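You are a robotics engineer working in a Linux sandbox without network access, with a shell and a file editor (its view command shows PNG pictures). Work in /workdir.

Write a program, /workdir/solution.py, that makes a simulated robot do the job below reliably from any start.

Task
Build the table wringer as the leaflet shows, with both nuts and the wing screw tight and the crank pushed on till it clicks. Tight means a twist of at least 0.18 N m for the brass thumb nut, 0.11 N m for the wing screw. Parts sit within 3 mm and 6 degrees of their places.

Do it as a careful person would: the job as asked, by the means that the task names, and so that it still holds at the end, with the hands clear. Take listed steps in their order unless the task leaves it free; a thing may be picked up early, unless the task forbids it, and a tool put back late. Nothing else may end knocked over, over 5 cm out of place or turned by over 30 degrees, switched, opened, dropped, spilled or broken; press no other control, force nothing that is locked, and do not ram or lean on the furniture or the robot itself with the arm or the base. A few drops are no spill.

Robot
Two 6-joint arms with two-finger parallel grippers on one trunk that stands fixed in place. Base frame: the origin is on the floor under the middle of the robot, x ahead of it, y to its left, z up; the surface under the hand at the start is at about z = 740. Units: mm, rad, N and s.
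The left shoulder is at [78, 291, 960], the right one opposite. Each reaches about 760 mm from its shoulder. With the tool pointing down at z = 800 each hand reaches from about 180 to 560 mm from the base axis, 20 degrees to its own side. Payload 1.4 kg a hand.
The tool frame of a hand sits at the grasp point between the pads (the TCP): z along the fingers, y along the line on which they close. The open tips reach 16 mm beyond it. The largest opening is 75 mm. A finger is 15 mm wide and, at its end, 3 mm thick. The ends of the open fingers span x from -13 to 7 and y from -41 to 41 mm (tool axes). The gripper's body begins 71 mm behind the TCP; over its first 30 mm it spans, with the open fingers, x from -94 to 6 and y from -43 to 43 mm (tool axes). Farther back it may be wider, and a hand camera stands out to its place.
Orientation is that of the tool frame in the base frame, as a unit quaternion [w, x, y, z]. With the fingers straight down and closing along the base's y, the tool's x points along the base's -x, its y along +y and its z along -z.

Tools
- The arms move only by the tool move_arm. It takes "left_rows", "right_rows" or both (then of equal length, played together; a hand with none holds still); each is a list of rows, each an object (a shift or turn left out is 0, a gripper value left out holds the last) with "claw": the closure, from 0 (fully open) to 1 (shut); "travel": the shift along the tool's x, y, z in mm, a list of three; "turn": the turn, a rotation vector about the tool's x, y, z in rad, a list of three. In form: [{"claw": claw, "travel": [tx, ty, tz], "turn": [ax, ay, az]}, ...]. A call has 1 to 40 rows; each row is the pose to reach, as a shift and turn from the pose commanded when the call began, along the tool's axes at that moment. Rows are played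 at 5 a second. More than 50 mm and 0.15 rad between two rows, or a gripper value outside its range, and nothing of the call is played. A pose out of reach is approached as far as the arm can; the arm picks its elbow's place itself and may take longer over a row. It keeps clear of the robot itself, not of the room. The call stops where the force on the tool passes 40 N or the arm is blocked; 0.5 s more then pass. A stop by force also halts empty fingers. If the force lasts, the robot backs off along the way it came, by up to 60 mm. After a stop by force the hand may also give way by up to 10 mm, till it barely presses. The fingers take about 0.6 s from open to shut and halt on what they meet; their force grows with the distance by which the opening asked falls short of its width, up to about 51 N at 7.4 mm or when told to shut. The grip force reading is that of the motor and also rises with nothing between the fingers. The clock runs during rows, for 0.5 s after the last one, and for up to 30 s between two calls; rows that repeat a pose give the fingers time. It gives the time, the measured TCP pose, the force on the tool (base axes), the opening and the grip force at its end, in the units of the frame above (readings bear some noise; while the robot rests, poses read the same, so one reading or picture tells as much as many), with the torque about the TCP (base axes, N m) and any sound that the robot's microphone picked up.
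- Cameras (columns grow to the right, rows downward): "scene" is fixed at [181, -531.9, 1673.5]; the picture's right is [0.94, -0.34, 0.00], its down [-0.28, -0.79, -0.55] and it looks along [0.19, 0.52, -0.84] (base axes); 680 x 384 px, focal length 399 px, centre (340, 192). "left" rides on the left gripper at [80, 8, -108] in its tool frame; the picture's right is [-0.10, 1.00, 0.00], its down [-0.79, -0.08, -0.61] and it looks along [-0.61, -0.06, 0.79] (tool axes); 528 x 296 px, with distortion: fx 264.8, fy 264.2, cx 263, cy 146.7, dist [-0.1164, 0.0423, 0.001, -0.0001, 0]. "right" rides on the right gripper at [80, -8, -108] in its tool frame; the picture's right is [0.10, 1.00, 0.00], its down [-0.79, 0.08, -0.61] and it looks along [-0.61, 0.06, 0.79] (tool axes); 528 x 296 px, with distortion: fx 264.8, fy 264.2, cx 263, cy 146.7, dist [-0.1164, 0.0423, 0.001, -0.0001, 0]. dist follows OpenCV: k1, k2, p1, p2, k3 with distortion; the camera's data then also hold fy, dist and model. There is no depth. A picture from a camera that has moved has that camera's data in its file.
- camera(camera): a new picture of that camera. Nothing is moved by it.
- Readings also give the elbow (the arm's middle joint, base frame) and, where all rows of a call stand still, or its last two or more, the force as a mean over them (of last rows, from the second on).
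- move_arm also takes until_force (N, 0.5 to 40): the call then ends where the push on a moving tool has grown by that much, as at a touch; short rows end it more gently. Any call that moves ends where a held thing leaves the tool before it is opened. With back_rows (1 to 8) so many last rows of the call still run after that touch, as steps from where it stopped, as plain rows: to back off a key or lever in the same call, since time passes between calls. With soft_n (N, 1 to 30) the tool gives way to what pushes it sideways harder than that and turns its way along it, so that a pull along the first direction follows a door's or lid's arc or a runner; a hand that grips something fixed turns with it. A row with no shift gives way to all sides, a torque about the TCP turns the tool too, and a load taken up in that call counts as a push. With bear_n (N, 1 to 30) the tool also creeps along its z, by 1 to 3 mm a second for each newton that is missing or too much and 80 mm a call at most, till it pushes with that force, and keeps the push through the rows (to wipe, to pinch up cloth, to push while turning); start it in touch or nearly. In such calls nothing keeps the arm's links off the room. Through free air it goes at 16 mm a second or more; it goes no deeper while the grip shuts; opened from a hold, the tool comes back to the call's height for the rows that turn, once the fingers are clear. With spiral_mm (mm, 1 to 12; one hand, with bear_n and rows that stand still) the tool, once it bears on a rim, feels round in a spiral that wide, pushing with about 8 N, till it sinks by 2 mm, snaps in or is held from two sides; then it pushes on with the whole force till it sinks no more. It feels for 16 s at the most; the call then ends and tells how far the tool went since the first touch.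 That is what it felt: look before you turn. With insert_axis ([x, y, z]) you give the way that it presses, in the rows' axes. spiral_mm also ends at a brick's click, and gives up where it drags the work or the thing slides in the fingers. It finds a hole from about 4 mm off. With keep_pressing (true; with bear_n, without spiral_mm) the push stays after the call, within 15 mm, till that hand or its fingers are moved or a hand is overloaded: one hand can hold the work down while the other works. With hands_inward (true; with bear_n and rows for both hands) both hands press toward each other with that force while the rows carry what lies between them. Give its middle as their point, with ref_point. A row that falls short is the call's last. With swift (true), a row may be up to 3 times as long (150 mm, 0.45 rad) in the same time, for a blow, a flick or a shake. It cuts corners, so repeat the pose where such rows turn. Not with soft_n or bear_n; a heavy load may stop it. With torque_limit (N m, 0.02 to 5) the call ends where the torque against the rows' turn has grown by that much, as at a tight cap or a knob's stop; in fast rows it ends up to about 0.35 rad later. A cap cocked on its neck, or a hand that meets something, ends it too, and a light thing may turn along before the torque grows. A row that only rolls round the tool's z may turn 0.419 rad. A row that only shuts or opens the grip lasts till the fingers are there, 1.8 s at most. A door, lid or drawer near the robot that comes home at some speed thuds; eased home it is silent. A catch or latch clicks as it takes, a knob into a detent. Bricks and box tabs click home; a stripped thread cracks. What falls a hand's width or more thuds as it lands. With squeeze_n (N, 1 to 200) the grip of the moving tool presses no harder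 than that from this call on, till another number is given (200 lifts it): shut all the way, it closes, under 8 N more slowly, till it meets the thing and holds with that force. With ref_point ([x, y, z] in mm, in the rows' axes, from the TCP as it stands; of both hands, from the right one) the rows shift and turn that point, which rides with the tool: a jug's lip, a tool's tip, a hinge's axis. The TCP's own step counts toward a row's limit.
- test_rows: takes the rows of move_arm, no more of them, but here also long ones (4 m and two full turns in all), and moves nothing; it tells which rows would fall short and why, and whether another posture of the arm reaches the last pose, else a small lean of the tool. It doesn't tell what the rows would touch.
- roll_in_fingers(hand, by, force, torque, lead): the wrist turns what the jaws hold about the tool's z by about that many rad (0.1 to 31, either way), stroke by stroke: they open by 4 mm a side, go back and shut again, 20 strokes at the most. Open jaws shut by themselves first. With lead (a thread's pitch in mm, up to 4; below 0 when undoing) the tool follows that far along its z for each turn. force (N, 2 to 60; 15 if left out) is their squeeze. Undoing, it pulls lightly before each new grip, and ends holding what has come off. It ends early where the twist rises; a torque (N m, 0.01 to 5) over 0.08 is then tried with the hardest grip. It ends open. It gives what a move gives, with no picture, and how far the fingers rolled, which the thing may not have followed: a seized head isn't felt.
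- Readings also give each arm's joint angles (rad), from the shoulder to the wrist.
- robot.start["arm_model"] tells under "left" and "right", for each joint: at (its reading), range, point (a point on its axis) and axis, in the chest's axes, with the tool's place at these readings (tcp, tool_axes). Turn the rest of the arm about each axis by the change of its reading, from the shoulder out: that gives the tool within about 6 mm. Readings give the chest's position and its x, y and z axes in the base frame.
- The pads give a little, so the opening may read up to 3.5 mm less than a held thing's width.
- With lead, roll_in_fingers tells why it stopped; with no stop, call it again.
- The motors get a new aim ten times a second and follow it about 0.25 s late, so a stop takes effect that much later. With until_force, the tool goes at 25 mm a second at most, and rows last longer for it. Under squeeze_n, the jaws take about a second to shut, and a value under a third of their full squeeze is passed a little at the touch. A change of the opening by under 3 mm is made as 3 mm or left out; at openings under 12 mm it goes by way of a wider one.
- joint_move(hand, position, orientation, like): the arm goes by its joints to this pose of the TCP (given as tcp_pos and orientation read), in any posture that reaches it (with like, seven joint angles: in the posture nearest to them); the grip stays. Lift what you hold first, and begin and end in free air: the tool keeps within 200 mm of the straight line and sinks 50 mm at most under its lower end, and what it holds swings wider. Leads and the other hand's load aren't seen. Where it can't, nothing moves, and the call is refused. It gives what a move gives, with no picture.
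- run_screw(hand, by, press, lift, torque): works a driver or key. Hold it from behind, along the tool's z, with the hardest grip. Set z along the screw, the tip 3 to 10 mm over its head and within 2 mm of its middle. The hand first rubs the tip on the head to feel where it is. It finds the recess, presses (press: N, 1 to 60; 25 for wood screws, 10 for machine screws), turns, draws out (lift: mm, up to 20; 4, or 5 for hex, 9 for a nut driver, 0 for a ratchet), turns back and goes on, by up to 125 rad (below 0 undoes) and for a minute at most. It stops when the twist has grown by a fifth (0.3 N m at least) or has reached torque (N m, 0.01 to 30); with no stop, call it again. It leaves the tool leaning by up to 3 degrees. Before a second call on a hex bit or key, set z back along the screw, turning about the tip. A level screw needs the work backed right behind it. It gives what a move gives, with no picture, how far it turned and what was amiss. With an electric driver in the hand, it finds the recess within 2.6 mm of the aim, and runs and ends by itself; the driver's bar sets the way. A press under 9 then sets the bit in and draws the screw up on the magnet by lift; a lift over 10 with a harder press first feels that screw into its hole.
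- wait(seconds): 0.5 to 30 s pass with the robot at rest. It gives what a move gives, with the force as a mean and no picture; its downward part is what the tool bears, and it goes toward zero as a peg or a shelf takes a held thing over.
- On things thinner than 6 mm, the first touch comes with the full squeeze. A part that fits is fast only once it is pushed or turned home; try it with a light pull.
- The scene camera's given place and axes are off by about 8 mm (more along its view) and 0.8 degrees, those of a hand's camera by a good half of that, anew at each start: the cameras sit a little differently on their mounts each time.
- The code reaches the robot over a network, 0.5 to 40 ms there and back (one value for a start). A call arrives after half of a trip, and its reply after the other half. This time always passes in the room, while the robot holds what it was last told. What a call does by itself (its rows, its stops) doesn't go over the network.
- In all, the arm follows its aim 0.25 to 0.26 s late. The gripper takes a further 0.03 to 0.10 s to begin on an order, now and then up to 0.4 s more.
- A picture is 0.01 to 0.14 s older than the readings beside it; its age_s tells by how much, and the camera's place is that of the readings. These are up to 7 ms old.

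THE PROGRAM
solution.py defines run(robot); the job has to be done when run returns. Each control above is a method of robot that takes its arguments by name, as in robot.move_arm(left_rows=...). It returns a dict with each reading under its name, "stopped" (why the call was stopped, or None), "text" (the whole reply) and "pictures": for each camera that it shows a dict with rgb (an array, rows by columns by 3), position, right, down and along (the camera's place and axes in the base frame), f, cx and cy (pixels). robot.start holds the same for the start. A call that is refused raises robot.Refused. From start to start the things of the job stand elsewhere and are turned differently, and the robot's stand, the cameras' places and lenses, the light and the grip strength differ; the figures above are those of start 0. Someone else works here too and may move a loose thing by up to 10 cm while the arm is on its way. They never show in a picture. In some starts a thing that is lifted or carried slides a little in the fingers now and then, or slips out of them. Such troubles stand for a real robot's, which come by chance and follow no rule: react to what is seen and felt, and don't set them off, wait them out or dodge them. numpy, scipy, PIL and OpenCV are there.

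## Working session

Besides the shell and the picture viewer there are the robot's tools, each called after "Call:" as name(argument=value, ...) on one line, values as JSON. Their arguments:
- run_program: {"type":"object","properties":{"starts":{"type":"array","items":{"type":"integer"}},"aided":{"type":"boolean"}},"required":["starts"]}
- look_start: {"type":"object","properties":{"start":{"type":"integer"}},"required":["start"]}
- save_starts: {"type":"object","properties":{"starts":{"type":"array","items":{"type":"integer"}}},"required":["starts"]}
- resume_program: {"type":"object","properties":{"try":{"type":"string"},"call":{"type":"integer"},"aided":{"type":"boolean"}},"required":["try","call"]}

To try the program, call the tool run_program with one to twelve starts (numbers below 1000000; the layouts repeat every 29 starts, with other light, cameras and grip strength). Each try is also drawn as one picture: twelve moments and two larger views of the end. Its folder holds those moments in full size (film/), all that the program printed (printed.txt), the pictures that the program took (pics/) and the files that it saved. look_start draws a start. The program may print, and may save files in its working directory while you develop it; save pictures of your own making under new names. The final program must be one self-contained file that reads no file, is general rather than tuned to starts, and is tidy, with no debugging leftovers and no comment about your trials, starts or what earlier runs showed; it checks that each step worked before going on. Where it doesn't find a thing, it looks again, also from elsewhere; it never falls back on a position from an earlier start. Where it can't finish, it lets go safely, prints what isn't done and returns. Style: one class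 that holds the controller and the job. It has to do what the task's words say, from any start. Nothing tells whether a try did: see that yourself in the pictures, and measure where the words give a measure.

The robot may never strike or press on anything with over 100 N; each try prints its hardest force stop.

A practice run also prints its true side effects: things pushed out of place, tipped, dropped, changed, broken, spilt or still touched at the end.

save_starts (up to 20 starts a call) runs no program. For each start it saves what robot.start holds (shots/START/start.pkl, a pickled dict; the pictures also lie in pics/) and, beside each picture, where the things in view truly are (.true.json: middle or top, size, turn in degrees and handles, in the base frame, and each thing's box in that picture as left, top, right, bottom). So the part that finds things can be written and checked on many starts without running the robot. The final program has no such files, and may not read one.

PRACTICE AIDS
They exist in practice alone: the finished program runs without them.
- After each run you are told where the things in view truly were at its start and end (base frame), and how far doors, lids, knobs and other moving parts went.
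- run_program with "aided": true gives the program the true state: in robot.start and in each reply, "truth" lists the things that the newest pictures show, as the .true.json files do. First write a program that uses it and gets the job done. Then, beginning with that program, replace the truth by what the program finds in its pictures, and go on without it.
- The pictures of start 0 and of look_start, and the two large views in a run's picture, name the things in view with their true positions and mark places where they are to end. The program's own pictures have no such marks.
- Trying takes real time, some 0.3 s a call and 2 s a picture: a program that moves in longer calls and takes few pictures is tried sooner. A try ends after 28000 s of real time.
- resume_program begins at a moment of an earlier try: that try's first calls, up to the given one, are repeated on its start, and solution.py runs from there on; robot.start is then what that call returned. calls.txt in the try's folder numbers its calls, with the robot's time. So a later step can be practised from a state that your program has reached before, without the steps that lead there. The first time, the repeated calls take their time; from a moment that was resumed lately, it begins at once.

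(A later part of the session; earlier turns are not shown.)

```bash
cd /workdir && cat src/g_filter.py src/h_find.py
```

```text
class Wringer:
    """The controller of both arms, and the job."""

    def __init__(self, robot):
        self.robot, self.reply = robot, robot.start
        count = len(ARM_SPREAD)
        self.cov = np.diag(np.tile(ARM_SPREAD ** 2, 2))
        self.arm_slot = {"left": slice(0, count), "right": slice(count, 2 * count)}
        self.errors = {hand: ARM_USUAL.copy() for hand in HANDS}
        self.seen_at = {hand: np.zeros(6) for hand in HANDS}
        self.order = {hand: self.reading(hand) for hand in HANDS}
        self.opening = dict.fromkeys(HANDS, OPEN)
        self.load, self.mishaps = dict.fromkeys(HANDS), {hand: [] for hand in HANDS}
        self.mount, self.given, self.lens = {}, {}, {}
        self.things, self.frame, self.table, self.clicked = [], None, None, False
        self.bearable, self.jolted = POOR, set()
        self.random = np.random.default_rng(0)

    # -- what is known: the errors of the arms and the places of the things --------------------

    def add_thing(self, kind, pose, spread=(8.0, 0.1)):
        thing = thing_at(kind, pose)
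        thing.slot = len(self.cov)
        self.cov = np.pad(self.cov, (0, 3))
        self.things.append(thing)
        self.doubt(thing, *spread)
        return thing

    def doubt(self, thing, mm, rad):
        """Keeps the thing's pose as a guess that is only this good."""
        slot = slice(thing.slot, thing.slot + 3)
        self.cov[slot] = self.cov[:, slot] = 0
        self.cov[slot, slot] = np.diag([mm ** 2, mm ** 2, rad ** 2])

    def follows(self, things):
        """How the filter's state changes when these things shift and turn with the frame."""
        G = np.zeros((len(self.cov), 3))
        for thing in things:
            x, y = (thing.pose - self.frame.pose)[:2, 3]
            G[thing.slot:thing.slot + 3] = (1, 0, -y), (0, 1, x), (0, 0, 1)
        return G

    def loosen(self, thing, mm, rad):
        """Allows for a thing having moved a little; the frame takes its parts along."""
        if thing is self.frame:
            G = self.follows([t for t in self.things if t.seat or t is thing])
        else:
            G = np.eye(len(self.cov))[:, thing.slot:thing.slot + 3]
        self.cov += G * np.square((mm, mm, rad)) @ G.T

    def attach(self, thing, spot, pose):
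        """From now on a part's place is known as well as the frame's, but for its play."""
        thing.seat, thing.pose = spot, pose
        self.doubt(thing, 0, 0)
        A = np.eye(len(self.cov))
        A[:, self.frame.slot:self.frame.slot + 3] += self.follows([thing])
        self.cov = A @ self.cov @ A.T
        self.loosen(thing, 0.8, 0.8 / thing.model.radius)

    def forget_local(self, hand, q):
        """The local part of an arm's error holds only near the posture where it was seen."""
        keep = np.exp(-norm(q - self.seen_at[hand]) / 0.5)
        self.seen_at[hand] = q
        rows = np.arange(len(self.cov))[self.arm_slot[hand]][LOCAL]
        self.errors[hand][LOCAL] *= keep
        self.cov[rows] *= keep
        self.cov[:, rows] *= keep
        self.cov[rows, rows] += (1 - keep ** 2) * ARM_SPREAD[LOCAL] ** 2

    def shake(self, hand, rad):
        """Allows for the play in an arm's joints having shifted."""
        rows = np.arange(len(self.cov))[self.arm_slot[hand]][LOCAL]
        self.cov[rows, rows] += (rad * np.array([0.4, 0.4, 0.4, 1, 1, 1])) ** 2

    def eye(self, pic):
        return true_tool(pic.hand, pic.q, self.errors[pic.hand]) @ self.mount[pic.hand]

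    def expect(self, pic, thing):
        """The thing's pose in the camera's axes, and its derivative by the filter's state."""
        self.forget_local(pic.hand, pic.q)
        nudges = 1e-3 * ARM_SPREAD
        errors = self.errors[pic.hand] + np.r_[[0 * nudges], np.diag(nudges)]
        T = inv(true_tool(pic.hand, pic.q, errors) @ self.mount[pic.hand]) @ thing.pose
        H = np.zeros((6, len(self.cov)))
        H[:, self.arm_slot[pic.hand]] = untwist(inv(T[0]) @ T[1:]).T / nudges
        H[:3, thing.slot:thing.slot + 2] = thing.pose[:2, :3].T
        H[3:, thing.slot + 2] = thing.pose[2, :3]
        return T[0], H

    def occluders(self, pic, thing):
        back = inv(self.eye(pic))
        others = [(o.model, back @ o.pose) for o in self.things
                  if o is not thing and not o.hand and not o.lost]
        load = self.load[pic.hand]
        if inv(back)[0, 3] < SHELF.high[0]:
            others.append((SHELF, back))
        if load and load is not thing:
            others.append((load.model, inv(self.mount[pic.hand]) @ load.held))
        return others

    def measure(self, pic, thing, start=None, least=0.55):
        """Fits a resting thing in a picture; a good fit goes into the filter."""
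        expected, H = self.expect(pic, thing)
        sight = inv(expected)[:3, 3] - thing.model.middle
        floor = np.diag([0.12 ** 2] * 3 + [(0.08 * DEG) ** 2] * 3) + thing.model.slack
        floor[:3, :3] += np.outer(sight, sight) * 0.003 ** 2
        spread = H @ self.cov @ H.T + floor
        blur = np.sqrt(np.trace(spread[:3, :3]) + np.trace(spread[3:, 3:]) * thing.model.radius ** 2 / 3)
        reach = np.clip(1.5 * blur * pic.focal[0] / norm(sight), 3, 10 if start is None else 6)
        reaches = [r for r in (reach, 0.55 * reach) if r > 2.5] + [2.5]
        fit = fit_edges(pic, thing.model, expected, spread, self.occluders(pic, thing), start, reaches)
        miss = untwist(inv(expected) @ fit.T)
        fit.surprise = miss @ np.linalg.solve(spread, miss)
        fit.good = fit.share >= least and fit.count >= 12 and fit.surprise < 60
        if fit.good:
            damp = np.linalg.inv(2 * np.eye(6) + fit.info @ floor)
            info, pull = damp @ fit.info, damp @ (fit.info + np.linalg.inv(spread)) @ miss
            gain = self.cov @ H.T @ np.linalg.inv(np.eye(6) + info @ (spread - floor))
            self.cov -= gain @ info @ H @ self.cov
            self.cov = (self.cov + self.cov.T) / 2
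            self.correct(gain @ pull)
        return fit

    def correct(self, change):
        for hand in HANDS:
            self.errors[hand] += change[self.arm_slot[hand]]
        for thing in self.things:
            dx, dy, turn = change[thing.slot:thing.slot + 3]
            thing.pose = shift(dx, dy, 0) @ about(thing.pose[:3, 3], spin("z", turn)) @ thing.pose

    # -- finding things by their colours and shapes ---------------------------------------------

    def on_level(self, pic, pixels, z):
        """The points at height z that pixels show."""
        eye = self.eye(pic)
        rays = ray(pic, pixels) @ eye[:3, :3].T
        return eye[:3, 3] + rays * (z - eye[2, 3]) / np.minimum(rays[..., 2:], -1e-3)

    def free_pixels(self, pic, but=None):
        """The pixels that neither the hand nor a known thing explains."""
        if pic.odds is None:
            coarse = np.stack(np.meshgrid(*(np.arange(4, n, 8) for n in pic.size)), -1)
            points = self.on_level(pic, coarse, TABLE)
            inside = (abs(points[..., 0] - 470) < 230) & (abs(points[..., 1]) < 560)
            ground = cv2.resize(inside.astype("u1"), tuple(pic.size), interpolation=cv2.INTER_NEAREST)
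            pic.odds = colour_odds(pic, (ground > 0) & ~pic.hidden)
        taken = np.zeros(pic.hidden.shape, "u1")
        for model, T in self.occluders(pic, but):
            if but is None or (model is not SHAPES["cradle"] and norm(apply(T, model.middle)) < norm(
                    apply(inv(self.eye(pic)) @ but.pose, but.model.middle)) + 30):
                image, origin = paint(pic, model, T)
                taken |= cut_out((image >= 0).astype("u1"), -origin, taken.shape)
        return (~pic.hidden & (cv2.dilate(taken, np.ones((3, 3))) == 0)).astype("f4")

    def slide(self, pic, free, kind, poses, window):
        """The best of some poses, moved along the table to where the thing's colours are."""
        model, eye = SHAPES[kind], self.eye(pic)
        matches = [match_colours(pic, free, model, inv(eye) @ pose, window) for pose in poses]
        best = int(np.argmax([m.gain for m in matches]))
        match, middle = matches[best], apply(poses[best], model.middle)
        target = self.on_level(pic, project(pic, apply(match.T, model.middle)), middle[2])
        match.pose = shift(target - middle) @ poses[best]
        return match

    def guesses(self, pic, free, kind, lying, tried):
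        """Poses at which a thing of this kind may lie, from the patches of its colour."""
        model, folds, eye = SHAPES[kind], FOLDS.get(kind, 2), self.eye(pic)
        middle = apply(lying, model.middle)
        stuff = "hole" if kind == "collar" else model.stuffs[0]
        mask = ((pic.odds[stuff] > 0.3) & (free > 0)).astype("u1")
        if kind != "collar":
            mask = cv2.morphologyEx(mask, cv2.MORPH_CLOSE, np.ones((3, 3)))
        _, _, stats, centres = cv2.connectedComponentsWithStats(mask)
        for area, centre in zip(stats[1:, cv2.CC_STAT_AREA], centres[1:]):
            point = self.on_level(pic, centre, TABLE + 0.6 * middle[2])
            if area < 6 or not (110 < point[0] < 900 and abs(point[1]) < 760):
                continue
            place = shift(point[0], point[1], TABLE)
            image, _ = paint(pic, model, inv(eye) @ place @ shift(-middle * (1, 1, 0)) @ lying)
            ratio = area / max((model.stuffs[image] == stuff).sum(), 1)
            if not 0.2 < ratio < (8 if kind == "collar" else 3) or any(
                    norm(point[:2] - old) < 0.35 * model.radius for old in tried):
                continue
            step = np.clip(10 / model.radius, 10 * DEG, 20 * DEG)
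            yaws = np.arange(0, 2 * np.pi / folds - 0.01, step) if folds else np.zeros(1)
            scale = pic.focal[0] / norm(point - eye[:3, 3])
            match = self.slide(pic, free, kind, place @ spin("z", yaws) @ shift(-middle * (1, 1, 0))
                               @ lying, int(0.6 * model.radius * scale) + 3)
            for turns in ((-0.5, 0, 0.5), (-0.25, 0, 0.25)) if folds else ():
                poses = about(apply(match.pose, model.middle), spin("z", np.multiply(turns, step)))
                match = self.slide(pic, free, kind, poses @ match.pose, 6)
            if match.colour > (0 if kind == "collar" else 0.25) and match.sight > 0.3:
                if match.sight > 0.85:
                    tried.append(point[:2])
                yield match.pose

    def judge(self, kind, pose, views):
        """How well a thing at this pose agrees with all pictures, and a bettered pose."""
        model, merits, weights, poses = SHAPES[kind], [], [], []
        for pic, free in views:
            back = inv(self.eye(pic))
            middle = apply(back @ pose, model.middle)
            if middle[2] < 50 or (abs(project(pic, middle) - pic.centre) > pic.centre + 60).any():
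                continue
            scale = pic.focal[0] / norm(middle)
            match = self.slide(pic, free, kind, [pose], int(8 * scale) + 2)
            if match.sight < (0.7 if model.radius < 40 else 0.3):
                continue
            R = pose[:3, :3]
            spread = model.slack.copy()
            spread[:3, :3] += R.T @ np.diag([9, 9, 0.5]) @ R
            spread[3:, 3:] += R.T @ np.diag([3e-5, 3e-5, 0.01]) @ R
            fit = fit_edges(pic, model, back @ match.pose, spread, self.occluders(pic, None),
                            reaches=(2.5,) if model.radius < 40 else (5, 2.5))
            merits.append(fit.share + 0.3 * min(match.colour + 0.6 * (kind == "collar"), 1.3))
            weights.append((scale * match.sight) ** 3)
            turn = yaw_of(inv(back) @ fit.T @ inv(pose))
            centre = apply(inv(back) @ fit.T, model.middle)
            poses.append(shift((centre - apply(pose, model.middle)) * (1, 1, 0))
                         @ about(apply(pose, model.middle), spin("z", turn)) @ pose)
        if not merits:
            return 0, pose
        best = np.argmax(np.multiply(merits, weights))
        return (np.dot(merits, weights) + 0.6 * 0.03) / (sum(weights) + 0.03), poses[best]

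    def rests(self, kind):
        """The ways in which a thing that is looked for may lie; the rollers come in their cradle."""
        rests = [LYING.get(kind, np.eye(4))]
        if kind in SUPPORTS:
            rests.append(shift(0, 0, SUPPORTS[kind][1]) @ rests[0])
        if any(thing.lost for thing in self.all_of(kind)):
            return rests + [FLIPPED_CRANK] * (kind == "crank")
        return rests[1:] if "roller" in kind else rests[:1]

    def has_place(self, kind, pose, found):
        """Whether a thing can lie at a pose, for all that is known of the other things."""
        middle = apply(pose, SHAPES[kind].middle)
        support, height = SUPPORTS.get(kind, (None, 0))
        for other, T in found + [(t.kind, t.pose) for t in self.things if not (t.hand or t.lost)]:
            if other == support:
                over = distance(SHAPES[other], apply(inv(T), [(*middle[:2], TABLE + 4)]))[0] < 2
                if over != (pose[2, 3] - TABLE - LYING.get(kind, np.eye(4))[2, 3] > height / 2):
                    return False
            elif (distance(SHAPES[other], apply(inv(T), [middle]))[0] < 7
                  or (other == kind and norm(middle - apply(T, SHAPES[kind].middle)) < 25)):
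                return False
        return True

    def find(self, wanted, pics, thorough):
        """Looks for things ({kind: number}) in pictures; gives (kind, pose) of those it finds."""
        views = [(pic, self.free_pixels(pic)) for pic in pics]
        rated = []
        for kind in wanted:
            tried, judged = [], []
            for pose in [pose for view, lying in product(views, self.rests(kind))
                         for pose in self.guesses(*view, kind, lying, [] if thorough else tried)]:
                if not any(self.same(kind, pose, old, 6, 0.15) for old in judged):
                    judged.append(pose)
                    rated.append((*self.judge(kind, pose, views), kind))
        found = []
        for merit, pose, kind in sorted(rated, key=lambda r: -r[0]):
            if (merit > (0.85 if SHAPES[kind].radius < 60 else 0.7) and self.has_place(kind, pose, found)
                    and sum(k == kind for k, _ in found) < wanted[kind]):
                found.append((kind, pose))
        return found

    @staticmethod
    def same(kind, A, B, mm, rad):
        folds = FOLDS.get(kind, 2)
        turn = wrap(yaw_of(A @ inv(B)), 2 * np.pi / folds) if folds else 0
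        return norm(A[:3, 3] - B[:3, 3]) < mm and abs(turn) < rad

    def locate(self, pic, thing, least=0.55, insist=False):
        """Measures a thing; where its place in the picture is unsure, its colours lead the way."""
        expected, H = self.expect(pic, thing)
        middle = apply(expected, thing.model.middle)
        if middle[2] < 30 or not in_view(pic, apply(expected, thing.model.points[::5])).any():
            return Record(good=False, count=0, share=0)
        sigma = np.sqrt(np.trace(H[:3] @ self.cov @ H[:3].T)) * pic.focal[0] / norm(middle)
        start = None
        if sigma > 3:
            free, start = self.free_pixels(pic, thing), expected
            for window in (int(min(2.5 * sigma, 70)), 6):
                start = match_colours(pic, free, thing.model, start, window).T
        fit = self.measure(pic, thing, start, least)
        if not fit.good and fit.count and insist:
            x, y, turn = grid(*[np.arange(-9, 9.1, 1.5)] * 2, np.arange(-6, 6.1, 2) / thing.model.radius)
            motions = inv(thing.pose) @ shift(x, y, 0) @ about(thing.pose[:3, 3], spin("z", turn))
            spread = np.diag([1] * 3 + [1e-4] * 3) + thing.model.slack
            start = seek(pic, thing.model, expected, motions @ thing.pose, spread,
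                         self.occluders(pic, thing)).T
            self.loosen(thing, 3, 2 / thing.model.radius)
            fit = self.measure(pic, thing, start, least - 0.13)
        return fit
```

```bash
cd /workdir && cat src/i_motion.py src/j_plan.py
```

```text
    # -- moving: an order is a pose as the motors read it, all other poses are true ones --------

    def call(self, control, **arguments):
        try:
            self.reply = getattr(self.robot, control)(**arguments)
        except self.robot.Refused as refusal:
            raise Setback(f"a move was refused: {refusal}") from None
        self.clicked |= any(sound in str(self.reply.get("heard")) for sound in ("click", "snap"))
        return self.reply

    def reading(self, hand):
        T = shift(self.reply[hand + "_tcp_pos"])
        T[:3, :3] = Rotation.from_quat(np.roll(self.reply[hand + "_orientation"], -1)).as_matrix()
        return T

    def width(self, hand):
        return self.reply[hand + "_width"]

    def truly(self, hand, order):
        return true_tool(hand, inverse(hand, order)[0], self.errors[hand])

    def tool(self, hand):
        return self.truly(hand, self.reading(hand))

    def aim(self, hand, T, rounds=3):
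        """The order that brings the tool to a pose."""
        order = T
        for _ in range(rounds):
            q = inverse(hand, order)[0]
            order = T @ inv(true_tool(hand, q, self.errors[hand])) @ forward(hand, q)
        return order

    def reach(self, hand, T):
        return inverse(hand, self.aim(hand, T, 1))[1]

    def play(self, hand, orders, opening=None, hold=2, **options):
        """Plays orders as rows; tells whether they ran to their end.

        A row that falls a little short ends a call, and the next call goes on from there."""
        orders = list(orders) + [orders[-1]] * hold
        for _ in range(24):
            steps = untwist(inv(self.order[hand]) @ np.array(orders[:40])).round(6)
            count = int(np.argmax(np.r_[norm(steps[:, 3:]) > 2.3, True]))
            rows = [{"travel": v[:3].tolist(), "turn": v[3:].tolist()} for v in steps[:count]]
            if opening is not None:
                self.opening[hand] = opening
                rows[0]["claw"] = float(1 - opening / OPEN)
            if self.call("move_arm", **{hand + "_rows": rows}, **options)["stopped"]:
                break
            short = re.search(r"\(row (\d+):.*?short by ([\d.]+) mm and ([\d.]+) rad", self.reply["text"])
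            count, mm, rad = map(float, short.groups()) if short else (count, 0, 0)
            last, orders = orders[int(count) - 1], orders[int(count):]
            miss = untwist(inv(last) @ self.reading(hand))
            shares = np.minimum((mm, rad) / (norm(miss.reshape(2, 3)) + 1e-6), 1)
            self.order[hand] = last @ twist(miss * shares.repeat(3))
            if mm > 30 or rad > 0.3 or norm(miss[:3]) > 60:
                break
            if short:
                orders = self.line(self.order[hand], [T for T in orders if not np.allclose(T, last)], 48)
            if not orders:
                return True
        self.order[hand] = self.reading(hand)
        if self.load[hand] and "left the tool" in str(self.reply["stopped"]):
            self.lose(hand)
        return False

    def halted(self, hand):
        self.jolted.add(hand)
        return Setback(f"the {hand} hand was stopped: {self.reply['stopped'] or 'it falls short'}")

    def lose(self, hand):
        """Notes that a thing has fallen from the fingers."""
        thing = self.load[hand]
        thing.pose, thing.hand, thing.lost = self.tool(hand) @ thing.held, None, True
        self.load[hand] = None
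        raise Setback(f"the {thing.kind} slipped from the fingers")

    def line(self, start, orders, step):
        """Rows from one order through others, at most `step` apart."""
        rows = [start]
        for order, mm in zip(orders, np.broadcast_to(step, len(orders))):
            v = untwist(inv(rows[-1]) @ order)
            count = max(norm(v[:3]) / mm, norm(v[3:]) / min(0.11, mm / 120), 1)
            rows += list(between(rows[-1], order, int(np.ceil(count))))
        return rows[1:]

    def move(self, hand, poses, step=25.0, **options):
        """Goes straight through one or more poses."""
        orders = self.aim(hand, np.reshape(poses, (-1, 4, 4)))
        return self.play(hand, self.line(self.order[hand], orders, step), **options)

    def settle(self, hand):
        """In free air the reading tells where the order truly leads."""
        reading = self.reading(hand)
        near = norm((reading - self.order[hand])[:3, 3]) < 7
        self.order[hand] = between(self.order[hand], reading, 2)[0] if near else reading

    def relax(self, hand):
        """Takes the strain out of an arm that holds something fixed."""
        self.play(hand, self.line(self.order[hand], [shift(0, 0, -1) @ self.reading(hand)], 6))

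    def set_fingers(self, hand, opening, **options):
        self.play(hand, [self.order[hand]], float(np.clip(opening, 0, OPEN)), hold=1, **options)

    def look(self, hand):
        pic = picture(self.robot.camera(camera=hand)["pictures"][hand])
        pic.hand, pic.q = hand, inverse(hand, pic.given @ inv(self.given[hand]))[0]
        pic.hidden = hand_mask(pic, self.mount[hand], self.width(hand))
        return pic

    # -- clearance and paths --------------------------------------------------------------------

    def balls(self, hand, tools, opening):
        """The centres (for each tool pose) and the radii of the balls round a hand and its arm."""
        own, frames = hand_balls(hand, round(opening)), links(hand, inverse(hand, tools)[0])
        arm = np.stack([apply(frames[link], centre) for link, centre, _ in ARM_BALLS], -2)
        return (np.concatenate([apply(tools, own[:, :3]), arm], -2),
                np.r_[own[:, 3], [radius for *_, radius in ARM_BALLS]])

    def gaps(self, points, but=()):
        """How far points (in groups) are from the things on the table."""
        gap = np.full(points.shape[:-1], FAR)
        low, high = points.min(-2), points.max(-2)
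        for thing in self.things:
            if thing.hand or thing.lost or any(thing is other for other in but):
                continue
            corners = apply(thing.pose, thing.model.corners)
            a, b = corners.min(0) - FAR, corners.max(0) + FAR
            rows = np.flatnonzero(((high > a) & (low < b)).all(-1))
            i, j = np.nonzero(((points[rows] > a) & (points[rows] < b)).all(-1))
            near = rows[i], j
            gap[near] = np.minimum(gap[near], distance(thing.model, apply(inv(thing.pose), points[near])))
        return gap

    def clearance(self, hand, tools, opening, but=(), load=None, alone=False):
        """The least gap round the hand, and what it holds, at each of a stack of poses."""
        centres, radii = self.balls(hand, tools, opening)
        if load:
            centres = np.concatenate([centres, apply(tools @ load.held, skin(load.kind))], 1)
            radii = np.r_[radii, np.zeros(len(skin(load.kind)))]
        x, y, z = np.moveaxis(centres, -1, 0)
        body = np.min([np.maximum(np.maximum(x - 173, z - 872), abs(y) - 500), np.hypot(x - 30, y) - 70,
                       np.maximum(np.hypot(x - 60, abs(y) - 300) - 75, z - 1040)], 0)
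        camera = apply(inv(links(hand, inverse(hand, tools)[0])[0]) @ tools, (87, 0, -117))
        floor = (z - radii).min(1) - TABLE
        gap = np.min([(self.gaps(centres, but) - radii).min(1), 3 * (body - radii).min(1),
                      2 * (norm(camera[:, :2]) - 65), floor + 5 * np.clip(floor - 1, 0, 1)], 0)
        if alone:
            return gap
        others, sizes = self.balls(OTHER[hand], self.tool(OTHER[hand]), OPEN)
        others = others[sizes > 20][None, :, None] - centres[:, None, radii > 20]
        return np.minimum(gap, (norm(others) - 115).min((1, 2)))

    def route(self, hand, goal, wanted):
        """Rows on a clear way to a pose, or None. Two trees of paths grow till they meet."""
        load = self.load[hand]
        opening = self.width(hand) if load else self.opening[hand]
        ends = np.array([self.truly(hand, self.order[hand]), goal])
        room = self.clearance(hand, ends, opening, load=load)
        q = inverse(hand, np.array([self.order[hand], self.aim(hand, goal)]))[0]
        start, end = np.clip(q, -JOINT_LIMITS, JOINT_LIMITS)

        def extend(a, b):
            q = np.linspace(a, b, int(joint_span(a, b) / 18) + 2)[1:]
            tools = true_tool(hand, q, self.errors[hand])
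            gap = self.clearance(hand, tools, opening, load=load)
            away = norm(tools[:, None, :3, 3] - ends[:, :3, 3])
            clear = gap >= np.minimum((np.minimum(room, 12) - 2 + 0.15 * away).min(1), wanted)
            return Record(q=q[:np.argmin(np.r_[clear, False])], gap=gap, whole=clear.all())

        trees, path = ([[start]], [[end]]), [start, end] if extend(start, end).whole else None
        for turn, target in enumerate(self.postures(hand, start, end) if path is None else ()):
            for tree in trees[::1 - 2 * (turn % 2)]:
                chain = tree[np.argmin(joint_span(np.array([c[-1] for c in tree]), target))]
                grown = extend(chain[-1], target)
                if not len(grown.q):
                    break
                target = grown.q[-1 if grown.whole else len(grown.q) * 2 // 3]
                tree.append(chain + [target])
            else:
                if grown.whole:
                    path = trees[0][-1] + trees[1][-1][-2::-1]
                    break
        if path is None:
            return None
        for _ in range(24 * (len(path) > 2)):
            i, j = sorted(self.random.choice(len(path) - 1, 2, replace=False))
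            a, b = (path[k] + (path[k + 1] - path[k]) * self.random.random() for k in (i, j))
            if extend(a, b).whole:
                path = path[:i + 1] + [a, b] + path[j + 1:]
        q = np.concatenate([[start]] + [np.linspace(a, b, int(joint_span(a, b) / 12) + 2)[1:]
                                        for a, b in zip(path, path[1:])])
        return self.pace(hand, q, self.clearance(hand, true_tool(hand, q, self.errors[hand]),
                                                 opening, load=load))

    def postures(self, hand, start, end, count=300):
        """Random joint angles above the way between two postures, the first ones near to it."""
        share = np.clip(self.random.uniform(-0.4, 1.4, (count, 1)), 0, 1)
        spread = np.minimum(0.4 + np.arange(count) / 80, 1.6)[:, None]
        noise = self.random.normal(size=(count, 6)) * spread * (40, 40, 0, 0.2, 0.2, 0.35)
        noise[:, 2] = self.random.uniform(20, 260, count)
        q = inverse(hand, shift(noise[:, :3]) @ forward(hand, start + share * (end - start))
                    @ twist(noise * (0, 0, 0, 1, 1, 1)))[0]
        q[:, 3] = np.minimum(q[:, 3], 1.45)
        return q[inverse(hand, forward(hand, q))[1] > 0.05]

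    @staticmethod
    def pace(hand, q, gap):
        """Spreads rows over a path of joint angles, the closer the less room there is."""
        tools = forward(hand, q)
        v = untwist(inv(tools[:-1]) @ tools[1:])
        step = np.clip(1.3 * np.minimum(gap[1:], gap[:-1]), 12, 44)
        rows = np.r_[0, np.cumsum(np.maximum(norm(v[:, :3]) / step, norm(v[:, 3:]) / 0.1) + 1e-6)]
        at = np.linspace(0, rows[-1], int(rows[-1]) + 2)[1:]
        return forward(hand, np.stack([np.interp(at, rows, joint) for joint in q.T], 1))

    def travel(self, hand, goal, opening=None):
        """Goes to a pose in free air; the other hand makes room first."""
        if norm(self.reading(OTHER[hand])[:3, 3] - PARKED[OTHER[hand]][:3, 3]) > 60:
            self.go(OTHER[hand], PARKED[OTHER[hand]])
        self.go(hand, goal, opening)

    def roomy(self, hand, tool, openings):
        """The nearest pose at or above a pose where the fingers have room to change their opening."""
        stops = np.array([tool] + [self.raised(hand, tool, mm) for mm in (15, 30, 45, 65)])
        room = np.min([self.clearance(hand, stops, w) for w in np.linspace(*openings, 7)], 0)
        best = np.argmax(np.where(self.reach(hand, stops) > 0.01, np.minimum(room, 8), -FAR))
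        return stops[best] if best else tool

    def go(self, hand, goal, opening=None):
        """The fingers narrow as the hand sets out, and widen as it arrives."""
        stop, narrow = goal, None if opening is None else min(opening, self.opening[hand])
        if narrow != opening:
            stop = self.roomy(hand, goal, (narrow, opening))
        elif opening is not None:
            here = self.truly(hand, self.order[hand])
            start = self.roomy(hand, here, (self.opening[hand], opening))
            if start is not here:
                self.move(hand, start, 12, hold=0)
            self.opening[hand] = opening
        for wanted in (20, 12, 6):
            rows = self.route(hand, stop, wanted)
            if rows is not None:
                break
        else:
            raise Setback(f"the {hand} hand finds no clear way")
        if not self.play(hand, self.line(self.order[hand], rows, 48), narrow, 2 * (narrow == opening)):
            raise self.halted(hand)
        if narrow != opening:
            self.set_fingers(hand, opening)
        if stop is not goal:
            self.move(hand, goal, 12)

    # -- choosing grips, and ways to bring a part from one place to another ---------------------

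    @staticmethod
    def resting(thing, pose, cost=0.0):
        """A place from which a thing is lifted, or on which it is set down."""
        poses = pose @ ALIKE.get(thing.kind, HALF_TURNS)
        return Record(pose=pose, poses=poses, ends=poses, cost=cost, costs=np.zeros(len(poses)),
                      way=np.outer((0, 15, 35, 55), (0, 0, 1)), slack=10, allowed=True, finesse=0, wary=False)

    def source(self, thing):
        """The place where a thing is now, on the table or in the frame."""
        place = self.resting(thing, thing.pose)
        if thing.seat:
            rise = np.linspace(0, thing.seat.free - self.height(thing), 6)
            place.way, place.slack = np.outer(rise, self.frame.pose[:3, :3] @ thing.seat.axis), 6
        elif min(norm((thing.pose[:3, 3] - shoulder(hand))[:2]) for hand in HANDS) > 560:
            place.way = place.way[:3]
        return place

    def seating(self, spot, wary=False):
        """The place of a part in the frame; a wary hand also seeks a good view of the frame."""
        pose, axis = self.frame.pose @ spot.pose, self.frame.pose[:3, :3] @ spot.axis
        swings = np.arange(-90, 91, 10) * DEG
        turns = {"screw": ANY_TURN, "crank": spin("x", swings)}.get(
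            spot.kind, ALIKE.get(spot.kind, HALF_TURNS))
        k, drop = grid(range(len(turns)), spot.drops)
        ends = pose @ turns[k]
        way = np.outer(np.linspace(0, spot.free, int(spot.free / 18) + 2), axis)
        allowed = abs(GRIPS["screw"].tilts) <= 50 if spot.kind == "screw" else True
        return Record(pose=pose, poses=shift(np.outer(drop, axis)) @ ends, ends=ends, cost=0.0,
                      costs=4 * swings[k] ** 2 if spot.kind == "crank" else drop / 45, way=way,
                      slack=6, allowed=allowed, finesse=5, wary=wary and spot.kind != "crank")

    @staticmethod
    def backed(tools, mm):
        """Tool poses drawn back upward, as far as that is square to the fingers' closing."""
        across = tools[..., :3, 1]
        return shift(mm * unit((0, 0, 1) - across * across[..., 2:])) @ tools

    def raised(self, hand, tool, mm):
        """A tool pose drawn back upward; where the arm can't keep its attitude, it leans outward."""
        tool = self.backed(tool, mm)
        tips = apply(tool, (0, 0, 16))
        axis = np.cross(unit((tips - shoulder(hand)) * (1, 1, 0)), (0, 0, 1))
        leaning = about(tips, twist(np.outer(np.arange(0, 36, 5) * DEG, np.r_[0, 0, 0, axis]))) @ tool
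        return leaning[np.argmax(np.minimum(self.reach(hand, leaning), 0.05))]

    def poor_view(self, hand, tools):
        """A cost for tool poses from which the camera sees little of the frame, or sees it flatly."""
        x, y, z = np.moveaxis(apply(inv(tools @ self.mount[hand]) @ self.frame.pose, LANDMARKS), -1, 0)
        seen = (abs(x) < z) & (abs(y) < 0.55 * z) & (y < np.maximum(abs(x) - 0.15 * z, 0))
        tilt = -np.arcsin(tools[..., 2, 0]) / DEG
        return 2.5 * np.maximum(1 - seen.mean(-1) / 0.35, 0) + 2.5 * (np.maximum(tilt - 5, 0) / 25) ** 2

    def shunned(self, hand, tools):
        """A cost for tool poses like those at which something has gone wrong before."""
        cost = np.zeros(tools.shape[:-2])
        for tool in self.mishaps[hand]:
            miss = tools - tool
            cost += 3 * np.maximum(1 - norm(miss[..., :3, 3]) / 60 - norm(norm(miss[..., :3, :3])) / 1.2, 0)
        return cost

    def rate(self, thing, place, exact=True):
        """Finds what each grip costs at a place, for each hand, and in which of its poses."""
        grip, kept = GRIPS[thing.kind], (thing.pose, thing.hand)
        thing.pose, thing.hand = place.pose, None
        drop = norm(place.poses[:, :3, 3] - place.ends[:, :3, 3])[:, None]
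        share = np.maximum(1 - drop / np.maximum(norm(place.way), 1e-6), 0)
        tools = (shift(share[..., None] * place.way) @ place.poses[:, None])[:, None] @ grip.poses[:, None]
        costs = []
        for hand in HANDS:
            ends = np.stack([tools[:, :, 0], tools[:, :, -1], self.backed(tools[:, :, 0], 35)])
            q, margin = inverse(hand, self.aim(hand, ends, 1))
            margin, bend = margin.min(0), q[..., 2].min(0) - FOREARM_BEND
            cost = np.where((margin > 0.01) & place.allowed, place.costs[:, None] + grip.costs / 2
                            + 2 * np.maximum(1 - margin / 0.2, 0) ** 2 + POOR * (margin < 0.04)
                            + place.finesse * np.maximum(1 - bend / 0.95, 0) ** 1.5
                            + self.shunned(hand, tools[:, :, 0]), np.inf)
            if place.wary:
                cost[cost < np.inf] += self.poor_view(hand, tools[cost < np.inf, -2])
            if exact:
                self.add_clearance(hand, thing, tools, cost, grip.width + place.slack)
            else:
                low = apply(tools[:, :, 0], hand_balls(hand, round(grip.width))[::3, :3])[..., 2].min(-1)
                cost[low < TABLE + 2] = np.inf
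            costs.append(cost)
        thing.pose, thing.hand = kept
        place.rated, place.best, place.exact = np.min(costs, 1), np.argmin(costs, 1), exact
        return place

    def add_clearance(self, hand, thing, tools, cost, opening):
        """Adds a cost for lack of room, wherever that may decide between the poses of a grip."""
        done = np.zeros(cost.shape, bool)
        while True:
            best = cost.argmin(0), np.arange(cost.shape[1])
            todo = ~done[best] & np.isfinite(cost[best])
            if not todo.any():
                return
            pick = best[0][todo], best[1][todo]
            paths = np.concatenate([tools[pick], *(self.backed(tools[pick][:, :1], mm)
                                                   for mm in (15, 35))], 1)
            gap = self.clearance(hand, paths[:, 0], opening, [thing], alone=True)
            gap[self.clearance(hand, paths[:, 0], opening, alone=True) < 1] = -FAR
            clear = gap > -0.5
            if clear.any():
                rest = self.clearance(hand, paths[clear, 1:].reshape(-1, 4, 4), opening, [thing], alone=True)
                gap[clear] = np.minimum(gap[clear], rest.reshape(clear.sum(), -1).min(1))
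            cost[pick] += np.where(gap > -0.5, 3 * np.maximum(1 - gap / 7, 0) ** 2 + POOR * (gap < 1.5), np.inf)
            done[pick] = True

    def pick_cost(self, thing):
        return self.rate(thing, self.source(thing)).rated.min()

    def rough_hold(self, thing):
        """The best of the rough holds on a thing, as a hand and a tool pose; None if there is none."""
        best = np.inf, None
        for holds, hand in product((TUGS.get(thing.kind), STRETCHES.get(thing.kind)), HANDS):
            if holds is None or (best[1] and best[2] is not holds):
                continue
            tools = thing.pose @ inv(LYING.get(thing.kind, np.eye(4))) @ holds.poses
            margin = self.reach(hand, np.stack([tools, self.backed(tools, 35)])).min(0)
            costs = np.where(margin > 0.01, holds.costs + 4 * np.maximum(1 - margin / 0.15, 0) ** 2, np.inf)
            order = np.argsort(costs)[:np.isfinite(costs).sum()]
            for chunk in np.array_split(order, len(order) // 100 + 1):
                if len(chunk) and costs[chunk[0]] < best[0]:
                    gap = np.min([self.clearance(hand, self.backed(tools[chunk], mm), holds.width, alone=True)
                                  for mm in (0, 15, 35)], 0)
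                    cost = costs[chunk] + np.where(gap > 1, 2 * np.maximum(1 - gap / 7, 0) ** 2, np.inf)
                    if cost.min() < best[0]:
                        best = cost.min(), (hand, tools[chunk[cost.argmin()]]), holds
        return best[1]

    def handy(self, thing):
        """Whether a hand can get hold of a thing in some way."""
        return np.isfinite(self.pick_cost(thing)) or self.rough_hold(thing) is not None

    def tug_way(self, thing, hand, tool, lift):
        """The shift along the table that brings a roughly held thing to the best place."""
        length, heading = grid(np.arange(30, 241, 30), np.arange(24) * 15 * DEG)
        ways = np.c_[length * np.cos(heading), length * np.sin(heading), 0 * length]
        steps = shift(ways[:, None] * np.r_[1:7, 6][:, None] / 6 + np.outer(np.arange(7) < 6, (0, 0, lift)))
        points = apply(thing.pose, skin(thing.kind, 16))
        room = self.gaps(apply(steps, points).reshape(-1, len(points), 3), [thing]).min(1).reshape(-1, 7)
        now = self.gaps(points[None], [thing]).min()
        good = (room.min(1) > min(now - 2, 15)) & (room[:, -1] > 15)
        good &= apply_planes(self.table, apply(steps[:, -1], points)).max(1) < -10
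        good &= self.reach(hand, steps @ tool).min(1) > 0.01
        choices, kept = [], thing.pose
        spans = norm(apply(steps[:, -1] @ kept, thing.model.middle)[:, :2] - shoulder(hand)[:2])
        wish = np.maximum(abs(spans - 370) - 90, 0) / 25 + length / 150 - np.minimum(room[:, -1], 45) / 30
        for k in np.argsort(np.where(good, wish, np.inf))[:min(good.sum(), 25)]:
            if self.clearance(hand, steps[k] @ tool, TUGS[thing.kind].width, [thing], alone=True).min() > 1:
                thing.pose = steps[k, -1] @ kept
                choices.append((min(self.pick_cost(thing), 8) + wish[k], k))
        thing.pose = kept
        if not choices:
            raise Setback(f"there is no room to move the {thing.kind}")
        return ways[min(choices)[1]]

    def free_spots(self, thing, keep_clear=(), room=22, spacing=30):
        """Poses on the table where a thing has room, with the room that it has there."""
        folds = FOLDS.get(thing.kind, 2)
        turns = np.arange(0, 2 * np.pi / folds - 0.01, spacing * DEG) if folds else [0]
        x, y, yaw = grid(np.arange(190, 640, spacing), np.arange(-600, 601, spacing), turns)
        lying = FLIPPED_CRANK if thing.pose[2, 2] < -0.9 else LYING.get(thing.kind, np.eye(4))
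        poses = flat(x, y, yaw) @ shift(-apply(lying, thing.model.middle) * (1, 1, 0)) @ lying
        points = apply(lying, skin(thing.kind, 20)) * (1, 1, 0) + (0, 0, 8)
        points = apply(poses @ inv(lying), np.unique(points.round(), axis=0))
        gap = np.minimum(self.gaps(points, [thing]), 10 - apply_planes(self.table, points)).min(1)
        for frames, zone in keep_clear:
            for frame in frames:
                gap = np.minimum(gap, outside(apply(inv(frame), points), zone).min(1) - 5)
        return poses[gap > room], gap[gap > room]

    def perches(self, thing):
        """Places on top of the screw's holder, where a finger can get under a board's edge."""
        poses = self.all_of("holder")[0].pose @ spin("z", np.arange(4) * 90 * DEG) @ shift(0, 12, 37.5)
        gaps = self.gaps(apply(poses, thing.model.points[::8]), [thing] + self.all_of("holder"))
        return [self.resting(thing, pose, 0.5) for pose in poses[gaps.min(1) > 10]]

    def stopovers(self, thing, room=22, spacing=30):
        """Places on which a thing may be set down to be gripped anew."""
        poses, gap = self.free_spots(thing, (), room, spacing)
        xy = apply(poses, thing.model.middle)[:, :2]
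        spans = np.array([norm(xy - shoulder(hand)[:2]) for hand in HANDS])
        places, taken, toll = [], np.zeros(len(poses), bool), 0.5 if self.movable(thing) else POOR / 2
        for wish in (spans.max(0), abs(spans[0] - 330), spans.max(0), abs(spans[1] - 330)) * 3:
            if not taken.all():
                k = np.argmin(np.where(taken, np.inf, wish - 2 * np.minimum(gap, 45)))
                here = (norm(xy - xy[k]) < 1) & ~taken
                places += [self.resting(thing, pose, toll + max(22 - size, 0) / 4)
                           for pose, size in zip(poses[here], gap[here])]
                taken |= norm(xy - xy[k]) < 50
        return places + (self.perches(thing) if thing.kind == "board" else [])

    def chain(self, thing, places):
        """The cheapest way from the first of some places to the second: its cost and its legs."""
        while True:
            rated = np.array([place.rated.ravel() + place.cost for place in places])
            legs = rated[:, None] + rated + 2
            costs, before = dijkstra(legs.min(-1), indices=0, return_predecessors=True)
            if before[1] < 0:
                return np.inf, []
            chain = [1]
            while chain[0]:
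                chain.insert(0, before[chain[0]])
            if all(places[k].exact for k in chain):
                break
            for k in chain:
                if not places[k].exact:
                    self.rate(thing, places[k])
        found = []
        for a, b in zip(chain, chain[1:]):
            side, k = np.unravel_index(legs[a, b].argmin(), places[a].rated.shape)
            found.append(Record(hand=HANDS[side], grip=GRIPS[thing.kind].poses[k], cost=legs[a, b].min(),
                                start=places[a], first=places[a].best[side, k],
                                end=places[b], last=places[b].best[side, k]))
        return costs[1], found

    def plan(self, thing, goal, direct=False):
        """The legs (hand, grip, from, to) that bring a thing to a place at the least cost."""
        places = [self.rate(thing, self.source(thing)), self.rate(thing, goal)]
        if not np.isfinite(goal.rated).any():
            raise Setback(f"the place of the {thing.kind} is out of reach")
        cost, legs = self.chain(thing, places)
        for enough, room, spacing in () if direct else ((4.6 + goal.wary, 22, 30), (2 * POOR, 9, 15)):
            if cost > enough:
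                places += [self.rate(thing, place, False) for place in self.stopovers(thing, room, spacing)]
                cost, legs = self.chain(thing, places)
        if not legs:
            raise Setback(f"no grips lead the {thing.kind} to its place")
        return legs
```

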